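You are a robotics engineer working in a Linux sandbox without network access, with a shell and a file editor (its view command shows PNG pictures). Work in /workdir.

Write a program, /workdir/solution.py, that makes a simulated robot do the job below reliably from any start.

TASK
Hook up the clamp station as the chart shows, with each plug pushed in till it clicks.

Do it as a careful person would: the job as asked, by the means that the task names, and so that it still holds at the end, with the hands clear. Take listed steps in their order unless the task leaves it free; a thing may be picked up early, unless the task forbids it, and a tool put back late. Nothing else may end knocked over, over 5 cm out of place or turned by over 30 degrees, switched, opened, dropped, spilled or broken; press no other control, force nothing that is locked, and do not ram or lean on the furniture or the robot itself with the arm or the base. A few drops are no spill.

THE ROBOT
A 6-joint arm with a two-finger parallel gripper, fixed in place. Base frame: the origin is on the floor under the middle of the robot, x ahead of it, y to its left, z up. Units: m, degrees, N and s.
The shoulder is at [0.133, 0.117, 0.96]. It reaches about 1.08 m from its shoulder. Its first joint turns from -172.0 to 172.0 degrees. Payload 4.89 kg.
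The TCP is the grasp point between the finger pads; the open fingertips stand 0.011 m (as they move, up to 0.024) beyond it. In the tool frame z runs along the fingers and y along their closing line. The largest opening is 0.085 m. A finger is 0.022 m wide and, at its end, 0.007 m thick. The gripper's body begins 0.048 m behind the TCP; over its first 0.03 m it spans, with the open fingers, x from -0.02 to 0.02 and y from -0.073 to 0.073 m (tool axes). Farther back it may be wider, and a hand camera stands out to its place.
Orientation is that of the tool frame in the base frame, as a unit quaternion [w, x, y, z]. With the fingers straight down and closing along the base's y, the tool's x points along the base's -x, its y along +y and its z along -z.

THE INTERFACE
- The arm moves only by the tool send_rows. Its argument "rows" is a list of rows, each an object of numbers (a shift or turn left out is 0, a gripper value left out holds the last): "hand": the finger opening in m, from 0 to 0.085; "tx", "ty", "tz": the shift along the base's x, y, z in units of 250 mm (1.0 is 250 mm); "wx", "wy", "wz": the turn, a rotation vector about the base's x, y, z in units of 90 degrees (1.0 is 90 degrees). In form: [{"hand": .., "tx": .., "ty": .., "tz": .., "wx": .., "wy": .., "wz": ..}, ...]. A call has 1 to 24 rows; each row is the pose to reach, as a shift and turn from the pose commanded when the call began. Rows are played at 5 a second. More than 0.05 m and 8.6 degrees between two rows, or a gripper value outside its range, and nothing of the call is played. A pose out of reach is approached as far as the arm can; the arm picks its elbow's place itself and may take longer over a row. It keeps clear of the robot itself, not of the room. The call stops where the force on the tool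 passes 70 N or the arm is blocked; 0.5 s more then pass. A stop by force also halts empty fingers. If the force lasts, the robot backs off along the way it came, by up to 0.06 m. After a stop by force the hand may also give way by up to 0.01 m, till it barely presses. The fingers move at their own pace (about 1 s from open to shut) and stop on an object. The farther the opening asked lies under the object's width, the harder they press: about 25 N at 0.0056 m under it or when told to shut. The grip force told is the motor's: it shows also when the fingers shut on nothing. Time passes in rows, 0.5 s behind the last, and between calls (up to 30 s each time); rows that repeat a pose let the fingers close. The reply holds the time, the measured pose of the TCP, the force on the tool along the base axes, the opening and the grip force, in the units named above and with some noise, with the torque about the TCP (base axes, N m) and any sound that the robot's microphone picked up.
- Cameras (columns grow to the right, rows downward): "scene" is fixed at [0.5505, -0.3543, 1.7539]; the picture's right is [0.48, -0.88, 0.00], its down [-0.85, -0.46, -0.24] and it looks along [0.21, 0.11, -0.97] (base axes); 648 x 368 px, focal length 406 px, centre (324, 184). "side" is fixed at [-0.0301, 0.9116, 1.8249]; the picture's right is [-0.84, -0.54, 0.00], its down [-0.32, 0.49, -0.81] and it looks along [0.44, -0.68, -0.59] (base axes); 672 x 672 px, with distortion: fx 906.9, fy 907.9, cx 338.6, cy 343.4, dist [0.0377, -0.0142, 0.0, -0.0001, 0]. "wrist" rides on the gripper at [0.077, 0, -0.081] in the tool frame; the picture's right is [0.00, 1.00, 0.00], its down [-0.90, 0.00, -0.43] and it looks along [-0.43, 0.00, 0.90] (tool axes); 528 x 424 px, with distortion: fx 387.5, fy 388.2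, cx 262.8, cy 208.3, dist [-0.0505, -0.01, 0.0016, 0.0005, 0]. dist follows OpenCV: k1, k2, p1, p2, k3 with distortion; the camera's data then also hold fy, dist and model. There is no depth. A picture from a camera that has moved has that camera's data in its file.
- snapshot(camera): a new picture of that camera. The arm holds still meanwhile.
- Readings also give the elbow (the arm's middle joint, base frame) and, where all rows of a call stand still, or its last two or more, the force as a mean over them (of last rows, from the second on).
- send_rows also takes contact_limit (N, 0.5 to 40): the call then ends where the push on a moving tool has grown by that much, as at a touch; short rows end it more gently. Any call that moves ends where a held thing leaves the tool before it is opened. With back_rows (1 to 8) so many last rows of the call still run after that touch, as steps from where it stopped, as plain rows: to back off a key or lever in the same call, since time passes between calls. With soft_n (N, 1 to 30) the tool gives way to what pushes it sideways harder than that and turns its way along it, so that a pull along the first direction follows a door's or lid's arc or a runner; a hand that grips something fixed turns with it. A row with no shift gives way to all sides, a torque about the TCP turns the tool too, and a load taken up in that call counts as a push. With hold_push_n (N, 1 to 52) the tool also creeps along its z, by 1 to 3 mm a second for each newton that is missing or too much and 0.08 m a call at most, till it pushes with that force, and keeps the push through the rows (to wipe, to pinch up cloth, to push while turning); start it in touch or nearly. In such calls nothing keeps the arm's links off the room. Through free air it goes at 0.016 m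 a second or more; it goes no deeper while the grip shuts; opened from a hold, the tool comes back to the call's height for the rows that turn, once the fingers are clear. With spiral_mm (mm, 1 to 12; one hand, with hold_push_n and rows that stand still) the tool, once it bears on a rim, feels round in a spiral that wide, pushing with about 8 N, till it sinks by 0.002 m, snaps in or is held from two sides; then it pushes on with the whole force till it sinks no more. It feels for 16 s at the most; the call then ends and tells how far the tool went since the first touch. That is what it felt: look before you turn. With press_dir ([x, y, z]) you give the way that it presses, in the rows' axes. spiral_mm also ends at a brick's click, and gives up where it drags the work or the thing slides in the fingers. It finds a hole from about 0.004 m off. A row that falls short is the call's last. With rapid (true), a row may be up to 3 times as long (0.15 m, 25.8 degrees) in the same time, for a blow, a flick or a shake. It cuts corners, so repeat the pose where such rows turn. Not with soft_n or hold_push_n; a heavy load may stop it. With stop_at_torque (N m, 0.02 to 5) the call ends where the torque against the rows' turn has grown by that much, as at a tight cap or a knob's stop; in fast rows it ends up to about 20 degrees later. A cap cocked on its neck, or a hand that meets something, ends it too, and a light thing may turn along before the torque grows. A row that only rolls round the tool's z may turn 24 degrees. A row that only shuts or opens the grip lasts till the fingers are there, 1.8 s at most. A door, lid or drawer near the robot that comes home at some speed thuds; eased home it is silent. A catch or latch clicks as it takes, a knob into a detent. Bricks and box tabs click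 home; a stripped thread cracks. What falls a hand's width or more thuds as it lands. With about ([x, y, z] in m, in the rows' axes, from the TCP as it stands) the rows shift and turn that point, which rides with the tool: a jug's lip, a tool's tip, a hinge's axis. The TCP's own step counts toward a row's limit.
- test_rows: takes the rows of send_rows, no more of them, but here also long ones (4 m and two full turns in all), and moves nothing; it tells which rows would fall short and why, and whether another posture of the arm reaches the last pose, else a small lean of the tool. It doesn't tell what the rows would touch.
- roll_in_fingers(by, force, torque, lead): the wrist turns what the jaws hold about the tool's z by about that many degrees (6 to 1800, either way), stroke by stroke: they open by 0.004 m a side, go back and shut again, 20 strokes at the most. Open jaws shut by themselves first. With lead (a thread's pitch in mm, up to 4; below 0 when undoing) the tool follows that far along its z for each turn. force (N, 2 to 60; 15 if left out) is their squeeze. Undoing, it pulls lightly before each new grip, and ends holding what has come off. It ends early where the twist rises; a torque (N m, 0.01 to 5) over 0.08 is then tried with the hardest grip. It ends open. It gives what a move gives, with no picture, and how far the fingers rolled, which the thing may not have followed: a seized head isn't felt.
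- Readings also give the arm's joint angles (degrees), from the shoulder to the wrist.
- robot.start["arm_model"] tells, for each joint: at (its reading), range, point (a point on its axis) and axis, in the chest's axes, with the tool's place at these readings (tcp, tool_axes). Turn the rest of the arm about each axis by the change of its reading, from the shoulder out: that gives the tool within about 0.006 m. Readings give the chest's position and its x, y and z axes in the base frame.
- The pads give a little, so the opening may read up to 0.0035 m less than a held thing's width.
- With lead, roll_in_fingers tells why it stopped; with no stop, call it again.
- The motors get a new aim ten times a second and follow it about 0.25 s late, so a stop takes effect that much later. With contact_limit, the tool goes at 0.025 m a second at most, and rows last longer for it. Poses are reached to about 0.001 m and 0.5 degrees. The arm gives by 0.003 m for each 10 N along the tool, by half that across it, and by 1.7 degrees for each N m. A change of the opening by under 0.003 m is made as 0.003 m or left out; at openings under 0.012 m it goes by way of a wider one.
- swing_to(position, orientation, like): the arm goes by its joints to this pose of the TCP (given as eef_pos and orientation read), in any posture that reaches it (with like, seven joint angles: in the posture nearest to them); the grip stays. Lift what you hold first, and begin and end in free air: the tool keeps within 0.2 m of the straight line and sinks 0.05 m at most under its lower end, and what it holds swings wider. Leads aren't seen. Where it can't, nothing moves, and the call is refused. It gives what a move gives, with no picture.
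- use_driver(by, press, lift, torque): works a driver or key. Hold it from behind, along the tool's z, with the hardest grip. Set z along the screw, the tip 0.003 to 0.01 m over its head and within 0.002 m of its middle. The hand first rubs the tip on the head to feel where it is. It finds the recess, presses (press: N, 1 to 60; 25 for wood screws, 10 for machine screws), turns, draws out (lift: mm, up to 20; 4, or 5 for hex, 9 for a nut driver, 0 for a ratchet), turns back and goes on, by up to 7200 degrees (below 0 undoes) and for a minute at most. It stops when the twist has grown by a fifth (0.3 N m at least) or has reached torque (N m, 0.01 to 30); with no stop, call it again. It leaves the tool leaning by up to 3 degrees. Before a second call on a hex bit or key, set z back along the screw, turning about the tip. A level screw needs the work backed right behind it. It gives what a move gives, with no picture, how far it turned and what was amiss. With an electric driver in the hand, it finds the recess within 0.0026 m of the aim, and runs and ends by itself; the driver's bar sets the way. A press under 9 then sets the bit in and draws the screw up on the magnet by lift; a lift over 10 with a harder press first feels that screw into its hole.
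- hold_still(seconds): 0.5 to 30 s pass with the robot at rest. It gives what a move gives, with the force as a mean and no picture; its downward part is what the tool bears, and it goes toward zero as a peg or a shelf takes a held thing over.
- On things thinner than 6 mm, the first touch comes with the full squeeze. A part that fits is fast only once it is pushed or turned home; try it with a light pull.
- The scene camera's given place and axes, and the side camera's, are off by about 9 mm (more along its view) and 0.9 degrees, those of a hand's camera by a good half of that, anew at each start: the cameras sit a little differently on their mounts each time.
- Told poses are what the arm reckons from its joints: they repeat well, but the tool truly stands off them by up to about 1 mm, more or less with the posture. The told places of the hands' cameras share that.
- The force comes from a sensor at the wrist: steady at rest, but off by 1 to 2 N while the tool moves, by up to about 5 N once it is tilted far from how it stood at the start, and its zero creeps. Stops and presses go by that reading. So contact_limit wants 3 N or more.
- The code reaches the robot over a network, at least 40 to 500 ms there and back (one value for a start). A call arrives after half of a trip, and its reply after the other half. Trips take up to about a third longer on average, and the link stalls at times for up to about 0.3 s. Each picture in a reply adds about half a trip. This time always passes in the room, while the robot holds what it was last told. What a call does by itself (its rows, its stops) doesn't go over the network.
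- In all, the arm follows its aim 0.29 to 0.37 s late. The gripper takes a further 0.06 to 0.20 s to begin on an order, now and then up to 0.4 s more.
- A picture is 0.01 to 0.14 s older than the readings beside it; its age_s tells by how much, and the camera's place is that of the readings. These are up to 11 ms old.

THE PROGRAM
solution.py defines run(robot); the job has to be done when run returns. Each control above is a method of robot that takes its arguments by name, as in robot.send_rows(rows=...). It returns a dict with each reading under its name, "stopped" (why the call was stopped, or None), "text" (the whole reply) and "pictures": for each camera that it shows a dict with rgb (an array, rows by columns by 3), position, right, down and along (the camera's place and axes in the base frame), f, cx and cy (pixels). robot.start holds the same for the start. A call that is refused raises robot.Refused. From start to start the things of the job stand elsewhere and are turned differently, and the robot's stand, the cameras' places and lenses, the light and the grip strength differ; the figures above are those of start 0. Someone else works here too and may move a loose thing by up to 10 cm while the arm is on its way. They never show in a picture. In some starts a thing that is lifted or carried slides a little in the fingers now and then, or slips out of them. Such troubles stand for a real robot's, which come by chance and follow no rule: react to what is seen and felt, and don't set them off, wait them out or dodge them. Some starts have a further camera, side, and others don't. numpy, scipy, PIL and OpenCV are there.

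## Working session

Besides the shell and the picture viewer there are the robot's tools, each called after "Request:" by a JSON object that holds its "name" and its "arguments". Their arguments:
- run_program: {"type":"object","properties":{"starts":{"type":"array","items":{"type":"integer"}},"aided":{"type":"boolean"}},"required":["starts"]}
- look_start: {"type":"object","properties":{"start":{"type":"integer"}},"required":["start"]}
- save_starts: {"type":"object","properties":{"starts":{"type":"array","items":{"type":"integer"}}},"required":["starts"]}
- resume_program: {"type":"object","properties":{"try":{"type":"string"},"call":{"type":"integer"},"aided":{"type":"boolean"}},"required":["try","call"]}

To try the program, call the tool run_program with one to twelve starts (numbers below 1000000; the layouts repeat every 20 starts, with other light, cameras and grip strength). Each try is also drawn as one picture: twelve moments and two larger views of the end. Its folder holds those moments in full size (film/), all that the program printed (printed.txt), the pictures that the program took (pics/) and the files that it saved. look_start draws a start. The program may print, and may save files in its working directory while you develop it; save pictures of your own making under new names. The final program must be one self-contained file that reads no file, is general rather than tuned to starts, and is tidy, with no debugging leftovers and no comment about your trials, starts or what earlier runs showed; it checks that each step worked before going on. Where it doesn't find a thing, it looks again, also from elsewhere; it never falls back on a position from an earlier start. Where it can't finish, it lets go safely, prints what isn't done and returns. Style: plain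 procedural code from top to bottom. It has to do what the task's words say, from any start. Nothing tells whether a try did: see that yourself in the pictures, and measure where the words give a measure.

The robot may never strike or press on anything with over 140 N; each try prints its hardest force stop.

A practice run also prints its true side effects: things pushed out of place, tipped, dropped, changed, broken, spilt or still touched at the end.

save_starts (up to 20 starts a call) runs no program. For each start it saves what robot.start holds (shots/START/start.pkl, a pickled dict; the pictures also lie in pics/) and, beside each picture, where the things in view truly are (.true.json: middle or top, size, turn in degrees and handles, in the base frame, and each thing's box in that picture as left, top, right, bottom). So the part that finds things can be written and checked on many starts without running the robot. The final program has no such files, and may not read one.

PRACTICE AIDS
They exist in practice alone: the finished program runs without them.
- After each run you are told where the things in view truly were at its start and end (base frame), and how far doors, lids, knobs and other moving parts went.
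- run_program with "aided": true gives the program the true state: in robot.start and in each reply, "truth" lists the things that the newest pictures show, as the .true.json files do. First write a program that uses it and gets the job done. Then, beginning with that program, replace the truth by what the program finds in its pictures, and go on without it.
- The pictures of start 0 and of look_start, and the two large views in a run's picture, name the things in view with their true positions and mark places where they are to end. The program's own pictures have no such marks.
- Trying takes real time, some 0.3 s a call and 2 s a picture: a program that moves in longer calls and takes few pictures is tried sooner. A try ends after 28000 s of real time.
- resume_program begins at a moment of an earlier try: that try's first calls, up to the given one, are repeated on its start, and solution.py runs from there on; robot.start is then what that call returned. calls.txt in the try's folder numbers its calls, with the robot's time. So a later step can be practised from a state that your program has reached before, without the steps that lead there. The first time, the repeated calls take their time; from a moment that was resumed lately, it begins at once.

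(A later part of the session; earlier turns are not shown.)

Request:
{"name": "run_program", "arguments": {"starts": [232,233,234,235,236,237,238,239,244,246,248,250]}}

```text
start 232: the program ran to its end; ended at 573 s after 346 calls; force stops 0; side effects: none; picture: runs/023_start232/film.png
truly, at the start (base frame, m): blue hose middle [0.66, 0.008, 0.744]; blue plug middle [0.751, 0.063, 0.748], turned -79.0 degrees; blue plug middle [0.765, -0.008, 0.748], turned -79.0 degrees; red hose middle [0.688, -0.132, 0.744]; red plug middle [0.791, -0.1, 0.748], turned -92.0 degrees; red plug middle [0.788, -0.172, 0.748], turned -92.0 degrees; grey lead middle [0.632, -0.256, 0.744]; grey plug middle [0.728, -0.213, 0.748], turned -86.0 degrees; grey plug middle [0.733, -0.285, 0.748], turned -86.0 degrees; yellow lead middle [0.661, -0.398, 0.744]; yellow plug middle [0.755, -0.349, 0.748], turned -80.0 degrees; yellow plug middle [0.763, -0.419, 0.748], turned -82.0 degrees; green lead middle [0.62, -0.528, 0.744]; green plug middle [0.735, -0.492, 0.748], turned -92.0 degrees; green plug middle [0.686, -0.631, 0.748], turned -130.0 degrees
truly, at the end (base frame, m): blue hose middle [0.72, -0.057, 0.78]; blue plug middle [0.82, -0.018, 0.792], turned -90.0 degrees; blue plug middle [0.82, -0.098, 0.792], turned -90.0 degrees; red hose middle [0.726, -0.059, 0.781]; red plug middle [0.82, 0.027, 0.792], turned -89.0 degrees; red plug middle [0.82, -0.144, 0.792], turned -91.0 degrees; grey lead middle [0.724, -0.258, 0.776]; grey plug middle [0.818, -0.191, 0.792], turned -90.0 degrees; grey plug middle [0.818, -0.325, 0.793], turned -90.0 degrees; yellow lead middle [0.726, -0.364, 0.778]; yellow plug middle [0.818, -0.279, 0.792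], turned -90.0 degrees; yellow plug middle [0.818, -0.445, 0.792], turned -90.0 degrees; green lead middle [0.723, -0.439, 0.778]; green plug middle [0.818, -0.371, 0.792], turned -90.0 degrees; green plug middle [0.818, -0.51, 0.792], turned -90.0 degrees
Done: all ten plugs are home.

start 233: the program ran to its end; ended at 613 s after 361 calls; force stops 0; side effects: none; picture: runs/023_start233/film.png
truly, at the start (base frame, m): blue hose middle [0.516, 0.116, 0.744]; blue plug middle [0.605, 0.174, 0.748], turned -77.0 degrees; blue plug middle [0.622, 0.104, 0.748], turned -77.0 degrees; red hose middle [0.475, -0.051, 0.744]; red plug middle [0.557, 0.018, 0.748], turned -70.0 degrees; red plug middle [0.582, -0.049, 0.748], turned -70.0 degrees; grey lead middle [0.486, -0.187, 0.744]; grey plug middle [0.576, -0.132, 0.748], turned -79.0 degrees; grey plug middle [0.59, -0.202, 0.748], turned -79.0 degrees; yellow lead middle [0.496, -0.316, 0.744]; yellow plug middle [0.588, -0.265, 0.748], turned -81.0 degrees; yellow plug middle [0.599, -0.336, 0.748], turned -81.0 degrees; green lead middle [0.487, -0.441, 0.744]; green plug middle [0.581, -0.393, 0.748], turned -83.0 degrees; green plug middle [0.59, -0.464, 0.748], turned -83.0 degrees
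truly, at the end (base frame, m): blue hose middle [0.57, 0.043, 0.781]; blue plug middle [0.67, 0.082, 0.792], turned -90.0 degrees; blue plug middle [0.67, 0.002, 0.792], turned -90.0 degrees; red hose middle [0.577, 0.042, 0.782]; red plug middle [0.67, 0.128, 0.792], turned -90.0 degrees; red plug middle [0.67, -0.044, 0.792], turned -90.0 degrees; grey lead middle [0.574, -0.159, 0.775]; grey plug middle [0.668, -0.091, 0.792], turned -90.0 degrees; grey plug middle [0.668, -0.225, 0.792], turned -90.0 degrees; yellow lead middle [0.576, -0.263, 0.78]; yellow plug middle [0.668, -0.179, 0.792], turned -90.0 degrees; yellow plug middle [0.668, -0.345, 0.792], turned -90.0 degrees; green lead middle [0.589, -0.336, 0.778]; green plug middle [0.668, -0.41, 0.792], turned -90.0 degrees; green plug middle [0.668, -0.271, 0.792], turned -90.0 degrees
The yellow plug slipped out of the fingers.
Done: all ten plugs are home.

start 234: the program ran to its end; ended at 553 s after 328 calls; force stops 0; side effects: none; picture: runs/023_start234/film.png
truly, at the start (base frame, m): blue hose middle [0.73, 0.244, 0.744]; blue plug middle [0.836, 0.234, 0.748], turned -115.0 degrees; blue plug middle [0.805, 0.168, 0.748], turned -115.0 degrees; red hose middle [0.708, 0.037, 0.744]; red plug middle [0.793, 0.102, 0.748], turned -72.0 degrees; red plug middle [0.815, 0.034, 0.748], turned -72.0 degrees; grey lead middle [0.708, -0.122, 0.744]; grey plug middle [0.803, -0.078, 0.748], turned -85.0 degrees; grey plug middle [0.81, -0.149, 0.748], turned -85.0 degrees; yellow lead middle [0.721, -0.217, 0.744]; yellow plug middle [0.825, -0.194, 0.748], turned -97.0 degrees; yellow plug middle [0.815, -0.265, 0.748], turned -97.0 degrees; green lead middle [0.641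, -0.337, 0.743]; green plug middle [0.745, -0.32, 0.748], turned -100.0 degrees; green plug middle [0.732, -0.39, 0.748], turned -100.0 degrees
truly, at the end (base frame, m): blue hose middle [0.77, 0.093, 0.781]; blue plug middle [0.87, 0.132, 0.792], turned -90.0 degrees; blue plug middle [0.87, 0.052, 0.792], turned -90.0 degrees; red hose middle [0.776, 0.092, 0.782]; red plug middle [0.87, 0.178, 0.792], turned -90.0 degrees; red plug middle [0.87, 0.006, 0.792], turned -91.0 degrees; grey lead middle [0.775, -0.109, 0.774]; grey plug middle [0.868, -0.041, 0.792], turned -90.0 degrees; grey plug middle [0.868, -0.175, 0.792], turned -90.0 degrees; yellow lead middle [0.776, -0.213, 0.78]; yellow plug middle [0.868, -0.129, 0.792], turned -90.0 degrees; yellow plug middle [0.868, -0.295, 0.792], turned -90.0 degrees; green lead middle [0.789, -0.285, 0.778]; green plug middle [0.868, -0.36, 0.792], turned -90.0 degrees; green plug middle [0.869, -0.221, 0.792], turned -90.0 degrees
Done: all ten plugs are home.

start 235: the program ran to its end; ended at 625 s after 358 calls; force stops 0; side effects: none; picture: runs/023_start235/film.png
truly, at the start (base frame, m): blue hose middle [0.468, 0.224, 0.744]; blue plug middle [0.574, 0.226, 0.748], turned -109.0 degrees; blue plug middle [0.551, 0.157, 0.748], turned -109.0 degrees; red hose middle [0.426, 0.054, 0.743]; red plug middle [0.533, 0.056, 0.748], turned -109.0 degrees; red plug middle [0.51, -0.012, 0.748], turned -109.0 degrees; grey lead middle [0.503, -0.063, 0.744]; grey plug middle [0.605, -0.025, 0.748], turned -94.0 degrees; grey plug middle [0.6, -0.096, 0.748], turned -93.0 degrees; yellow lead middle [0.49, -0.18, 0.744]; yellow plug middle [0.595, -0.174, 0.748], turned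 -106.0 degrees; yellow plug middle [0.575, -0.243, 0.748], turned -106.0 degrees; green lead middle [0.485, -0.378, 0.744]; green plug middle [0.579, -0.329, 0.748], turned -83.0 degrees; green plug middle [0.588, -0.4, 0.748], turned -83.0 degrees
truly, at the end (base frame, m): blue hose middle [0.571, 0.094, 0.78]; blue plug middle [0.67, 0.132, 0.792], turned -90.0 degrees; blue plug middle [0.67, 0.052, 0.792], turned -90.0 degrees; red hose middle [0.577, 0.092, 0.781]; red plug middle [0.67, 0.177, 0.792], turned -89.0 degrees; red plug middle [0.67, 0.006, 0.792], turned -90.0 degrees; grey lead middle [0.575, -0.115, 0.774]; grey plug middle [0.668, -0.041, 0.792], turned -90.0 degrees; grey plug middle [0.668, -0.175, 0.792], turned -90.0 degrees; yellow lead middle [0.576, -0.213, 0.778]; yellow plug middle [0.668, -0.129, 0.792], turned -90.0 degrees; yellow plug middle [0.668, -0.295, 0.792], turned -90.0 degrees; green lead middle [0.589, -0.28, 0.792]; green plug middle [0.668, -0.36, 0.792], turned -90.0 degrees; green plug middle [0.668, -0.221, 0.792], turned -90.0 degrees
Done: all ten plugs are home.

start 236: the program ran to its end; ended at 574 s after 349 calls; force stops 0; side effects: none; picture: runs/023_start236/film.png
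truly, at the start (base frame, m): blue hose middle [0.635, 0.086, 0.744]; blue plug middle [0.74, 0.103, 0.748], turned -100.0 degrees; blue plug middle [0.728, 0.032, 0.748], turned -100.0 degrees; red hose middle [0.645, -0.049, 0.744]; red plug middle [0.752, -0.046, 0.748], turned -108.0 degrees; red plug middle [0.729, -0.114, 0.748], turned -108.0 degrees; grey lead middle [0.651, -0.229, 0.744]; grey plug middle [0.741, -0.174, 0.748], turned -79.0 degrees; grey plug middle [0.755, -0.245, 0.748], turned -79.0 degrees; yellow lead middle [0.668, -0.325, 0.744]; yellow plug middle [0.77, -0.299, 0.748], turned -95.0 degrees; yellow plug middle [0.764, -0.37, 0.748], turned -95.0 degrees; green lead middle [0.619, -0.505, 0.744]; green plug middle [0.699, -0.437, 0.748], turned -70.0 degrees; green plug middle [0.724, -0.504, 0.748], turned -70.0 degrees
truly, at the end (base frame, m): blue hose middle [0.72, -0.007, 0.781]; blue plug middle [0.82, 0.032, 0.792], turned -90.0 degrees; blue plug middle [0.82, -0.048, 0.792], turned -90.0 degrees; red hose middle [0.726, -0.008, 0.782]; red plug middle [0.82, 0.078, 0.792], turned -90.0 degrees; red plug middle [0.82, -0.094, 0.792], turned -90.0 degrees; grey lead middle [0.724, -0.208, 0.775]; grey plug middle [0.818, -0.141, 0.792], turned -90.0 degrees; grey plug middle [0.818, -0.275, 0.792], turned -90.0 degrees; yellow lead middle [0.726, -0.313, 0.779]; yellow plug middle [0.818, -0.229, 0.792], turned -90.0 degrees; yellow plug middle [0.818, -0.395, 0.792], turned -90.0 degrees; green lead middle [0.741, -0.382, 0.78]; green plug middle [0.818, -0.46, 0.792], turned -91.0 degrees; green plug middle [0.818, -0.321, 0.792], turned -89.0 degrees
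Done: all ten plugs are home.

start 237: the program ran to its end; ended at 888 s after 471 calls; force stops 0; side effects: none; picture: runs/023_start237/film.png
truly, at the start (base frame, m): blue hose middle [0.506, 0.059, 0.744]; blue plug middle [0.61, 0.081, 0.748], turned -98.0 degrees; blue plug middle [0.601, 0.01, 0.748], turned -97.0 degrees; red hose middle [0.501, -0.075, 0.744]; red plug middle [0.608, -0.068, 0.748], turned -106.0 degrees; red plug middle [0.588, -0.137, 0.748], turned -106.0 degrees; grey lead middle [0.533, -0.207, 0.744]; grey plug middle [0.638, -0.212, 0.748], turned -113.0 degrees; grey plug middle [0.61, -0.279, 0.748], turned -113.0 degrees; yellow lead middle [0.532, -0.34, 0.744]; yellow plug middle [0.638, -0.342, 0.748], turned -111.0 degrees; yellow plug middle [0.612, -0.409, 0.748], turned -111.0 degrees; green lead middle [0.515, -0.543, 0.744]; green plug middle [0.61, -0.497, 0.748], turned -84.0 degrees; green plug middle [0.617, -0.569, 0.748], turned -84.0 degrees
truly, at the end (base frame, m): blue hose middle [0.62, -0.057, 0.781]; blue plug middle [0.72, -0.018, 0.792], turned -90.0 degrees; blue plug middle [0.72, -0.098, 0.792], turned -90.0 degrees; red hose middle [0.626, -0.059, 0.782]; red plug middle [0.72, 0.028, 0.792], turned -89.0 degrees; red plug middle [0.72, -0.144, 0.792], turned -90.0 degrees; grey lead middle [0.625, -0.257, 0.772]; grey plug middle [0.718, -0.191, 0.791], turned -89.0 degrees; grey plug middle [0.718, -0.325, 0.792], turned -90.0 degrees; yellow lead middle [0.627, -0.364, 0.777]; yellow plug middle [0.718, -0.279, 0.791], turned -91.0 degrees; yellow plug middle [0.718, -0.445, 0.792], turned -90.0 degrees; green lead middle [0.636, -0.438, 0.779]; green plug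 middle [0.718, -0.51, 0.792], turned -90.0 degrees; green plug middle [0.718, -0.371, 0.793], turned -90.0 degrees
The grey plug did not click into VALVE COIL.
The yellow plug slipped out of the fingers.
No loose yellow plug is in sight; looking along the bench's edge.
The yellow plug did not click into BOX 1.
Done: all ten plugs are home.

start 238: the program ran to its end; ended at 575 s after 325 calls; force stops 0; side effects: none; picture: runs/023_start238/film.png
truly, at the start (base frame, m): blue hose middle [0.512, 0.131, 0.744]; blue plug middle [0.612, 0.167, 0.748], turned -90.0 degrees; blue plug middle [0.612, 0.095, 0.748], turned -90.0 degrees; red hose middle [0.493, 0.019, 0.744]; red plug middle [0.598, 0.002, 0.748], turned -119.0 degrees; red plug middle [0.564, -0.061, 0.748], turned -119.0 degrees; grey lead middle [0.539, -0.13, 0.744]; grey plug middle [0.637, -0.092, 0.748], turned -89.0 degrees; grey plug middle [0.638, -0.164, 0.748], turned -89.0 degrees; yellow lead middle [0.506, -0.329, 0.744]; yellow plug middle [0.571, -0.245, 0.748], turned -58.0 degrees; yellow plug middle [0.609, -0.306, 0.748], turned -58.0 degrees; green lead middle [0.516, -0.457, 0.744]; green plug middle [0.607, -0.405, 0.748], turned -80.0 degrees; green plug middle [0.62, -0.476, 0.748], turned -80.0 degrees
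truly, at the end (base frame, m): blue hose middle [0.57, 0.043, 0.78]; blue plug middle [0.67, 0.082, 0.792], turned -90.0 degrees; blue plug middle [0.67, 0.002, 0.792], turned -90.0 degrees; red hose middle [0.576, 0.043, 0.781]; red plug middle [0.67, 0.128, 0.792], turned -90.0 degrees; red plug middle [0.67, -0.043, 0.792], turned -92.0 degrees; grey lead middle [0.575, -0.158, 0.774]; grey plug middle [0.668, -0.091, 0.792], turned -90.0 degrees; grey plug middle [0.668, -0.225, 0.792], turned -90.0 degrees; yellow lead middle [0.576, -0.264, 0.779]; yellow plug middle [0.668, -0.179, 0.792], turned -90.0 degrees; yellow plug middle [0.669, -0.345, 0.792], turned -90.0 degrees; green lead middle [0.588, -0.336, 0.779]; green plug middle [0.668, -0.41, 0.792], turned -90.0 degrees; green plug middle [0.668, -0.271, 0.792], turned -90.0 degrees
Done: all ten plugs are home.

start 239: the program ran to its end; ended at 1094 s after 595 calls; force stops 0; side effects: none; picture: runs/023_start239/film.png
truly, at the start (base frame, m): blue hose middle [0.612, 0.132, 0.744]; blue plug middle [0.718, 0.12, 0.748], turned -116.0 degrees; blue plug middle [0.687, 0.055, 0.748], turned -116.0 degrees; red hose middle [0.634, -0.073, 0.744]; red plug middle [0.73, -0.026, 0.748], turned -84.0 degrees; red plug middle [0.738, -0.097, 0.748], turned -83.0 degrees; grey lead middle [0.618, -0.3, 0.744]; grey plug middle [0.715, -0.261, 0.748], turned -88.0 degrees; grey plug middle [0.718, -0.333, 0.748], turned -88.0 degrees; yellow lead middle [0.697, -0.294, 0.748]; yellow plug middle [0.794, -0.269, 0.748], turned -94.0 degrees; yellow plug middle [0.789, -0.341, 0.748], turned -94.0 degrees; green lead middle [0.685, -0.44, 0.744]; green plug middle [0.79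, -0.431, 0.748], turned -105.0 degrees; green plug middle [0.772, -0.5, 0.748], turned -105.0 degrees
truly, at the end (base frame, m): blue hose middle [0.72, -0.007, 0.78]; blue plug middle [0.82, 0.032, 0.792], turned -90.0 degrees; blue plug middle [0.82, -0.048, 0.792], turned -90.0 degrees; red hose middle [0.726, -0.009, 0.781]; red plug middle [0.82, 0.077, 0.792], turned -88.0 degrees; red plug middle [0.82, -0.094, 0.792], turned -91.0 degrees; grey lead middle [0.723, -0.209, 0.781]; grey plug middle [0.818, -0.141, 0.792], turned -90.0 degrees; grey plug middle [0.818, -0.275, 0.792], turned -90.0 degrees; yellow lead middle [0.732, -0.316, 0.769]; yellow plug middle [0.818, -0.23, 0.792], turned -87.0 degrees; yellow plug middle [0.818, -0.396, 0.792], turned -89.0 degrees; green lead middle [0.742, -0.372, 0.773]; green plug middle [0.818, -0.46, 0.792], turned -90.0 degrees; green plug middle [0.818, -0.321, 0.792], turned -90.0 degrees
The yellow plug was held up on its way.
The yellow plug was held up on its way.
The yellow plug was held up on its way.
The yellow plug was held up on its way.
The fingers met something on their way down to the grey plug.
The fingers met something on their way down to the grey plug.
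Done: all ten plugs are home.

start 244: the program ran to its end; ended at 697 s after 397 calls; force stops 0; side effects: none; picture: runs/023_start244/film.png
truly, at the start (base frame, m): blue hose middle [0.75, 0.141, 0.744]; blue plug middle [0.856, 0.148, 0.748], turned -106.0 degrees; blue plug middle [0.836, 0.079, 0.748], turned -106.0 degrees; red hose middle [0.66, -0.01, 0.744]; red plug middle [0.767, -0.015, 0.748], turned -112.0 degrees; red plug middle [0.74, -0.082, 0.748], turned -112.0 degrees; grey lead middle [0.714, -0.216, 0.747]; grey plug middle [0.797, -0.149, 0.748], turned -71.0 degrees; grey plug middle [0.818, -0.218, 0.748], turned -69.0 degrees; yellow lead middle [0.692, -0.302, 0.745]; yellow plug middle [0.795, -0.282, 0.749], turned -101.0 degrees; yellow plug middle [0.784, -0.358, 0.748], turned -99.0 degrees; green lead middle [0.64, -0.397, 0.743]; green plug middle [0.743, -0.419, 0.748], turned -121.0 degrees; green plug middle [0.705, -0.48, 0.748], turned -121.0 degrees
truly, at the end (base frame, m): blue hose middle [0.77, -0.007, 0.78]; blue plug middle [0.87, 0.032, 0.792], turned -90.0 degrees; blue plug middle [0.87, -0.048, 0.792], turned -90.0 degrees; red hose middle [0.777, -0.008, 0.781]; red plug middle [0.87, 0.078, 0.792], turned -89.0 degrees; red plug middle [0.87, -0.094, 0.792], turned -91.0 degrees; grey lead middle [0.773, -0.208, 0.778]; grey plug middle [0.868, -0.141, 0.792], turned -90.0 degrees; grey plug middle [0.868, -0.275, 0.792], turned -90.0 degrees; yellow lead middle [0.78, -0.313, 0.768]; yellow plug middle [0.868, -0.229, 0.792], turned -90.0 degrees; yellow plug middle [0.868, -0.395, 0.792], turned -91.0 degrees; green lead middle [0.79, -0.381, 0.785]; green plug middle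 [0.868, -0.46, 0.792], turned -90.0 degrees; green plug middle [0.868, -0.321, 0.792], turned -90.0 degrees
The green plug did not click into BOX 3.
Done: all ten plugs are home.

start 246: the program ran to its end; ended at 875 s after 469 calls; force stops 0; side effects: none; picture: runs/023_start246/film.png
truly, at the start (base frame, m): blue hose middle [0.54, 0.17, 0.744]; blue plug middle [0.646, 0.184, 0.748], turned -102.0 degrees; blue plug middle [0.631, 0.114, 0.748], turned -102.0 degrees; red hose middle [0.582, -0.112, 0.746]; red plug middle [0.68, -0.073, 0.748], turned -89.0 degrees; red plug middle [0.686, -0.144, 0.748], turned -89.0 degrees; grey lead middle [0.582, -0.145, 0.744]; grey plug middle [0.681, -0.109, 0.748], turned -90.0 degrees; grey plug middle [0.681, -0.181, 0.748], turned -90.0 degrees; yellow lead middle [0.542, -0.311, 0.747]; yellow plug middle [0.622, -0.228, 0.748], turned -59.0 degrees; yellow plug middle [0.638, -0.304, 0.748], turned -61.0 degrees; green lead middle [0.555, -0.399, 0.745]; green plug middle [0.642, -0.366, 0.749], turned -95.0 degrees; green plug middle [0.666, -0.43, 0.748], turned -90.0 degrees
truly, at the end (base frame, m): blue hose middle [0.62, 0.043, 0.781]; blue plug middle [0.72, 0.082, 0.792], turned -90.0 degrees; blue plug middle [0.72, 0.002, 0.792], turned -90.0 degrees; red hose middle [0.626, 0.042, 0.782]; red plug middle [0.72, 0.128, 0.792], turned -90.0 degrees; red plug middle [0.72, -0.044, 0.792], turned -91.0 degrees; grey lead middle [0.623, -0.157, 0.778]; grey plug middle [0.718, -0.091, 0.792], turned -90.0 degrees; grey plug middle [0.718, -0.225, 0.792], turned -90.0 degrees; yellow lead middle [0.641, -0.269, 0.78]; yellow plug middle [0.718, -0.345, 0.792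], turned -90.0 degrees; yellow plug middle [0.718, -0.179, 0.792], turned -89.0 degrees; green lead middle [0.624, -0.331, 0.783]; green plug middle [0.718, -0.271, 0.792], turned -90.0 degrees; green plug middle [0.718, -0.41, 0.792], turned -90.0 degrees
The fingers met something on their way down to the yellow plug.
The fingers met something on their way down to the yellow plug.
Done: all ten plugs are home.

start 248: the program ran to its end; ended at 732 s after 419 calls; force stops 0; side effects: none; picture: runs/023_start248/film.png
truly, at the start (base frame, m): blue hose middle [0.492, 0.055, 0.745]; blue plug middle [0.58, 0.116, 0.748], turned -75.0 degrees; blue plug middle [0.599, 0.038, 0.749], turned -79.0 degrees; red hose middle [0.582, 0.055, 0.744]; red plug middle [0.683, 0.09, 0.748], turned -91.0 degrees; red plug middle [0.682, 0.017, 0.748], turned -91.0 degrees; grey lead middle [0.544, -0.084, 0.744]; grey plug middle [0.64, -0.04, 0.748], turned -85.0 degrees; grey plug middle [0.646, -0.111, 0.748], turned -85.0 degrees; yellow lead middle [0.557, -0.217, 0.744]; yellow plug middle [0.653, -0.174, 0.748], turned -86.0 degrees; yellow plug middle [0.658, -0.246, 0.748], turned -86.0 degrees; green lead middle [0.585, -0.36, 0.744]; green plug middle [0.689, -0.344, 0.748], turned -102.0 degrees; green plug middle [0.675, -0.415, 0.748], turned -102.0 degrees
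truly, at the end (base frame, m): blue hose middle [0.621, 0.091, 0.779]; blue plug middle [0.72, 0.132, 0.792], turned -90.0 degrees; blue plug middle [0.72, 0.052, 0.792], turned -90.0 degrees; red hose middle [0.626, 0.092, 0.784]; red plug middle [0.72, 0.177, 0.792], turned -89.0 degrees; red plug middle [0.72, 0.006, 0.792], turned -91.0 degrees; grey lead middle [0.624, -0.107, 0.777]; grey plug middle [0.718, -0.041, 0.792], turned -90.0 degrees; grey plug middle [0.718, -0.175, 0.792], turned -90.0 degrees; yellow lead middle [0.626, -0.213, 0.78]; yellow plug middle [0.718, -0.129, 0.792], turned -90.0 degrees; yellow plug middle [0.718, -0.295, 0.792], turned -90.0 degrees; green lead middle [0.64, -0.284, 0.779]; green plug middle [0.718, -0.36, 0.792], turned -90.0 degrees; green plug middle [0.718, -0.221, 0.792], turned -90.0 degrees
The fingers met something on their way down to the blue plug.
Done: all ten plugs are home.

start 250: the program ran to its end; ended at 623 s after 368 calls; force stops 0; side effects: none; picture: runs/023_start250/film.png
truly, at the start (base frame, m): blue hose middle [0.684, 0.136, 0.744]; blue plug middle [0.784, 0.174, 0.748], turned -89.0 degrees; blue plug middle [0.785, 0.102, 0.748], turned -89.0 degrees; red hose middle [0.614, 0.003, 0.744]; red plug middle [0.72, -0.005, 0.748], turned -114.0 degrees; red plug middle [0.691, -0.07, 0.748], turned -114.0 degrees; grey lead middle [0.627, -0.141, 0.744]; grey plug middle [0.731, -0.129, 0.748], turned -103.0 degrees; grey plug middle [0.715, -0.199, 0.748], turned -103.0 degrees; yellow lead middle [0.644, -0.33, 0.746]; yellow plug middle [0.718, -0.256, 0.748], turned -64.0 degrees; yellow plug middle [0.746, -0.313, 0.749], turned -63.0 degrees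; green lead middle [0.679, -0.386, 0.744]; green plug middle [0.784, -0.39, 0.748], turned -112.0 degrees; green plug middle [0.758, -0.456, 0.748], turned -112.0 degrees
truly, at the end (base frame, m): blue hose middle [0.72, 0.044, 0.78]; blue plug middle [0.82, 0.082, 0.792], turned -90.0 degrees; blue plug middle [0.819, 0.002, 0.792], turned -90.0 degrees; red hose middle [0.726, 0.042, 0.781]; red plug middle [0.82, 0.128, 0.792], turned -89.0 degrees; red plug middle [0.82, -0.044, 0.792], turned -91.0 degrees; grey lead middle [0.726, -0.159, 0.771]; grey plug middle [0.818, -0.091, 0.792], turned -90.0 degrees; grey plug middle [0.818, -0.225, 0.792], turned -90.0 degrees; yellow lead middle [0.726, -0.263, 0.775]; yellow plug middle [0.818, -0.179, 0.792], turned -90.0 degrees; yellow plug middle [0.818, -0.345, 0.791], turned -91.0 degrees; green lead middle [0.741, -0.333, 0.779]; green plug middle [0.818, -0.41, 0.792], turned -90.0 degrees; green plug middle [0.818, -0.271, 0.792], turned -90.0 degrees; station chart middle [1.068, -0.236, 0.873], turned -90.0 degrees
The grey plug did not click into VALVE COIL.
Done: all ten plugs are home.
```

View /workdir/runs/022_start230/film.png

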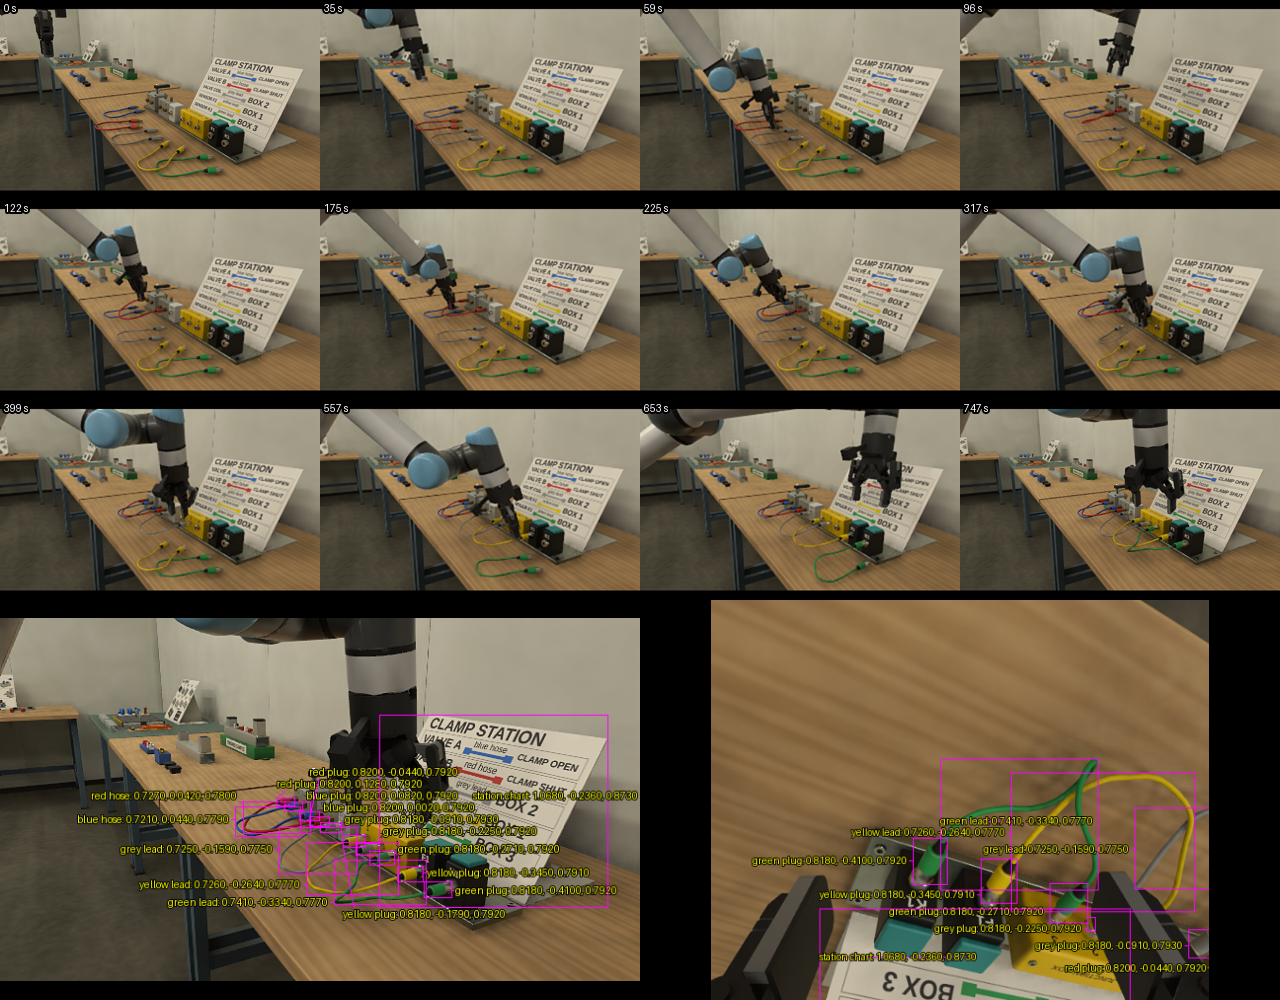

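View /workdir/runs/023_start239/film.png

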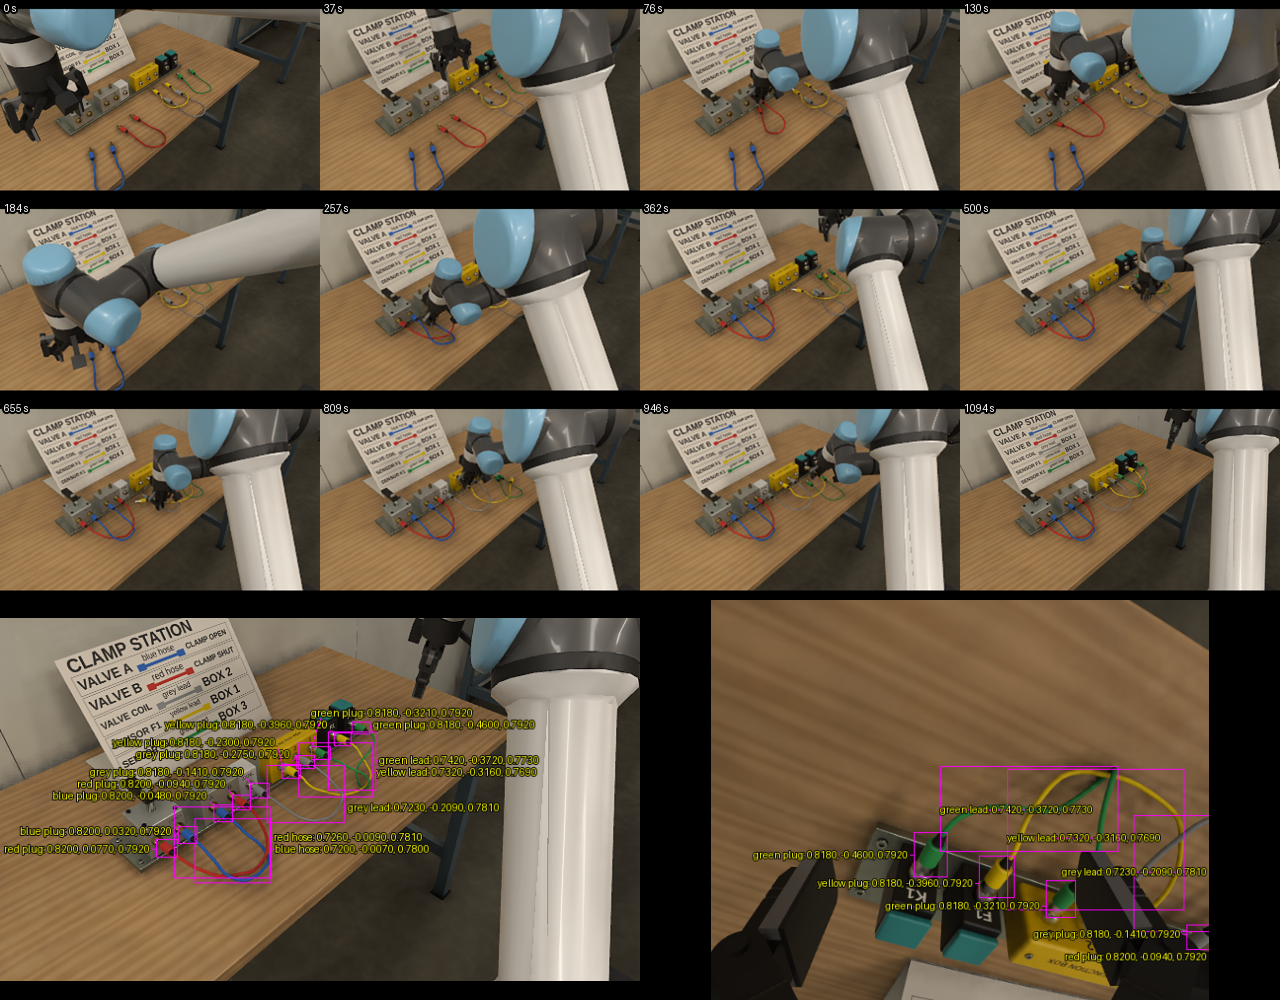

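```bash
cd /workdir && cmp solution.py runs/023_start239/solution.py && cmp solution.py runs/022_start220/solution.py && echo "file = tested version"; grep -n "open(\|truth\|DEV\|imwrite" solution.py; cat runs/02[23]_start*/printed.txt | sed -E 's/(red|blue|grey|yellow|green) //; s/into .*//' | sort | uniq -c
```

```text
file = tested version
     24 Done: all ten plugs are home.
      1 No loose plug is in sight; looking along the bench's edge.
      6 The fingers met something on their way down to the plug.
      5 The plug did not click 
      4 The plug slipped out of the fingers.
      4 The plug was held up on its way.
```

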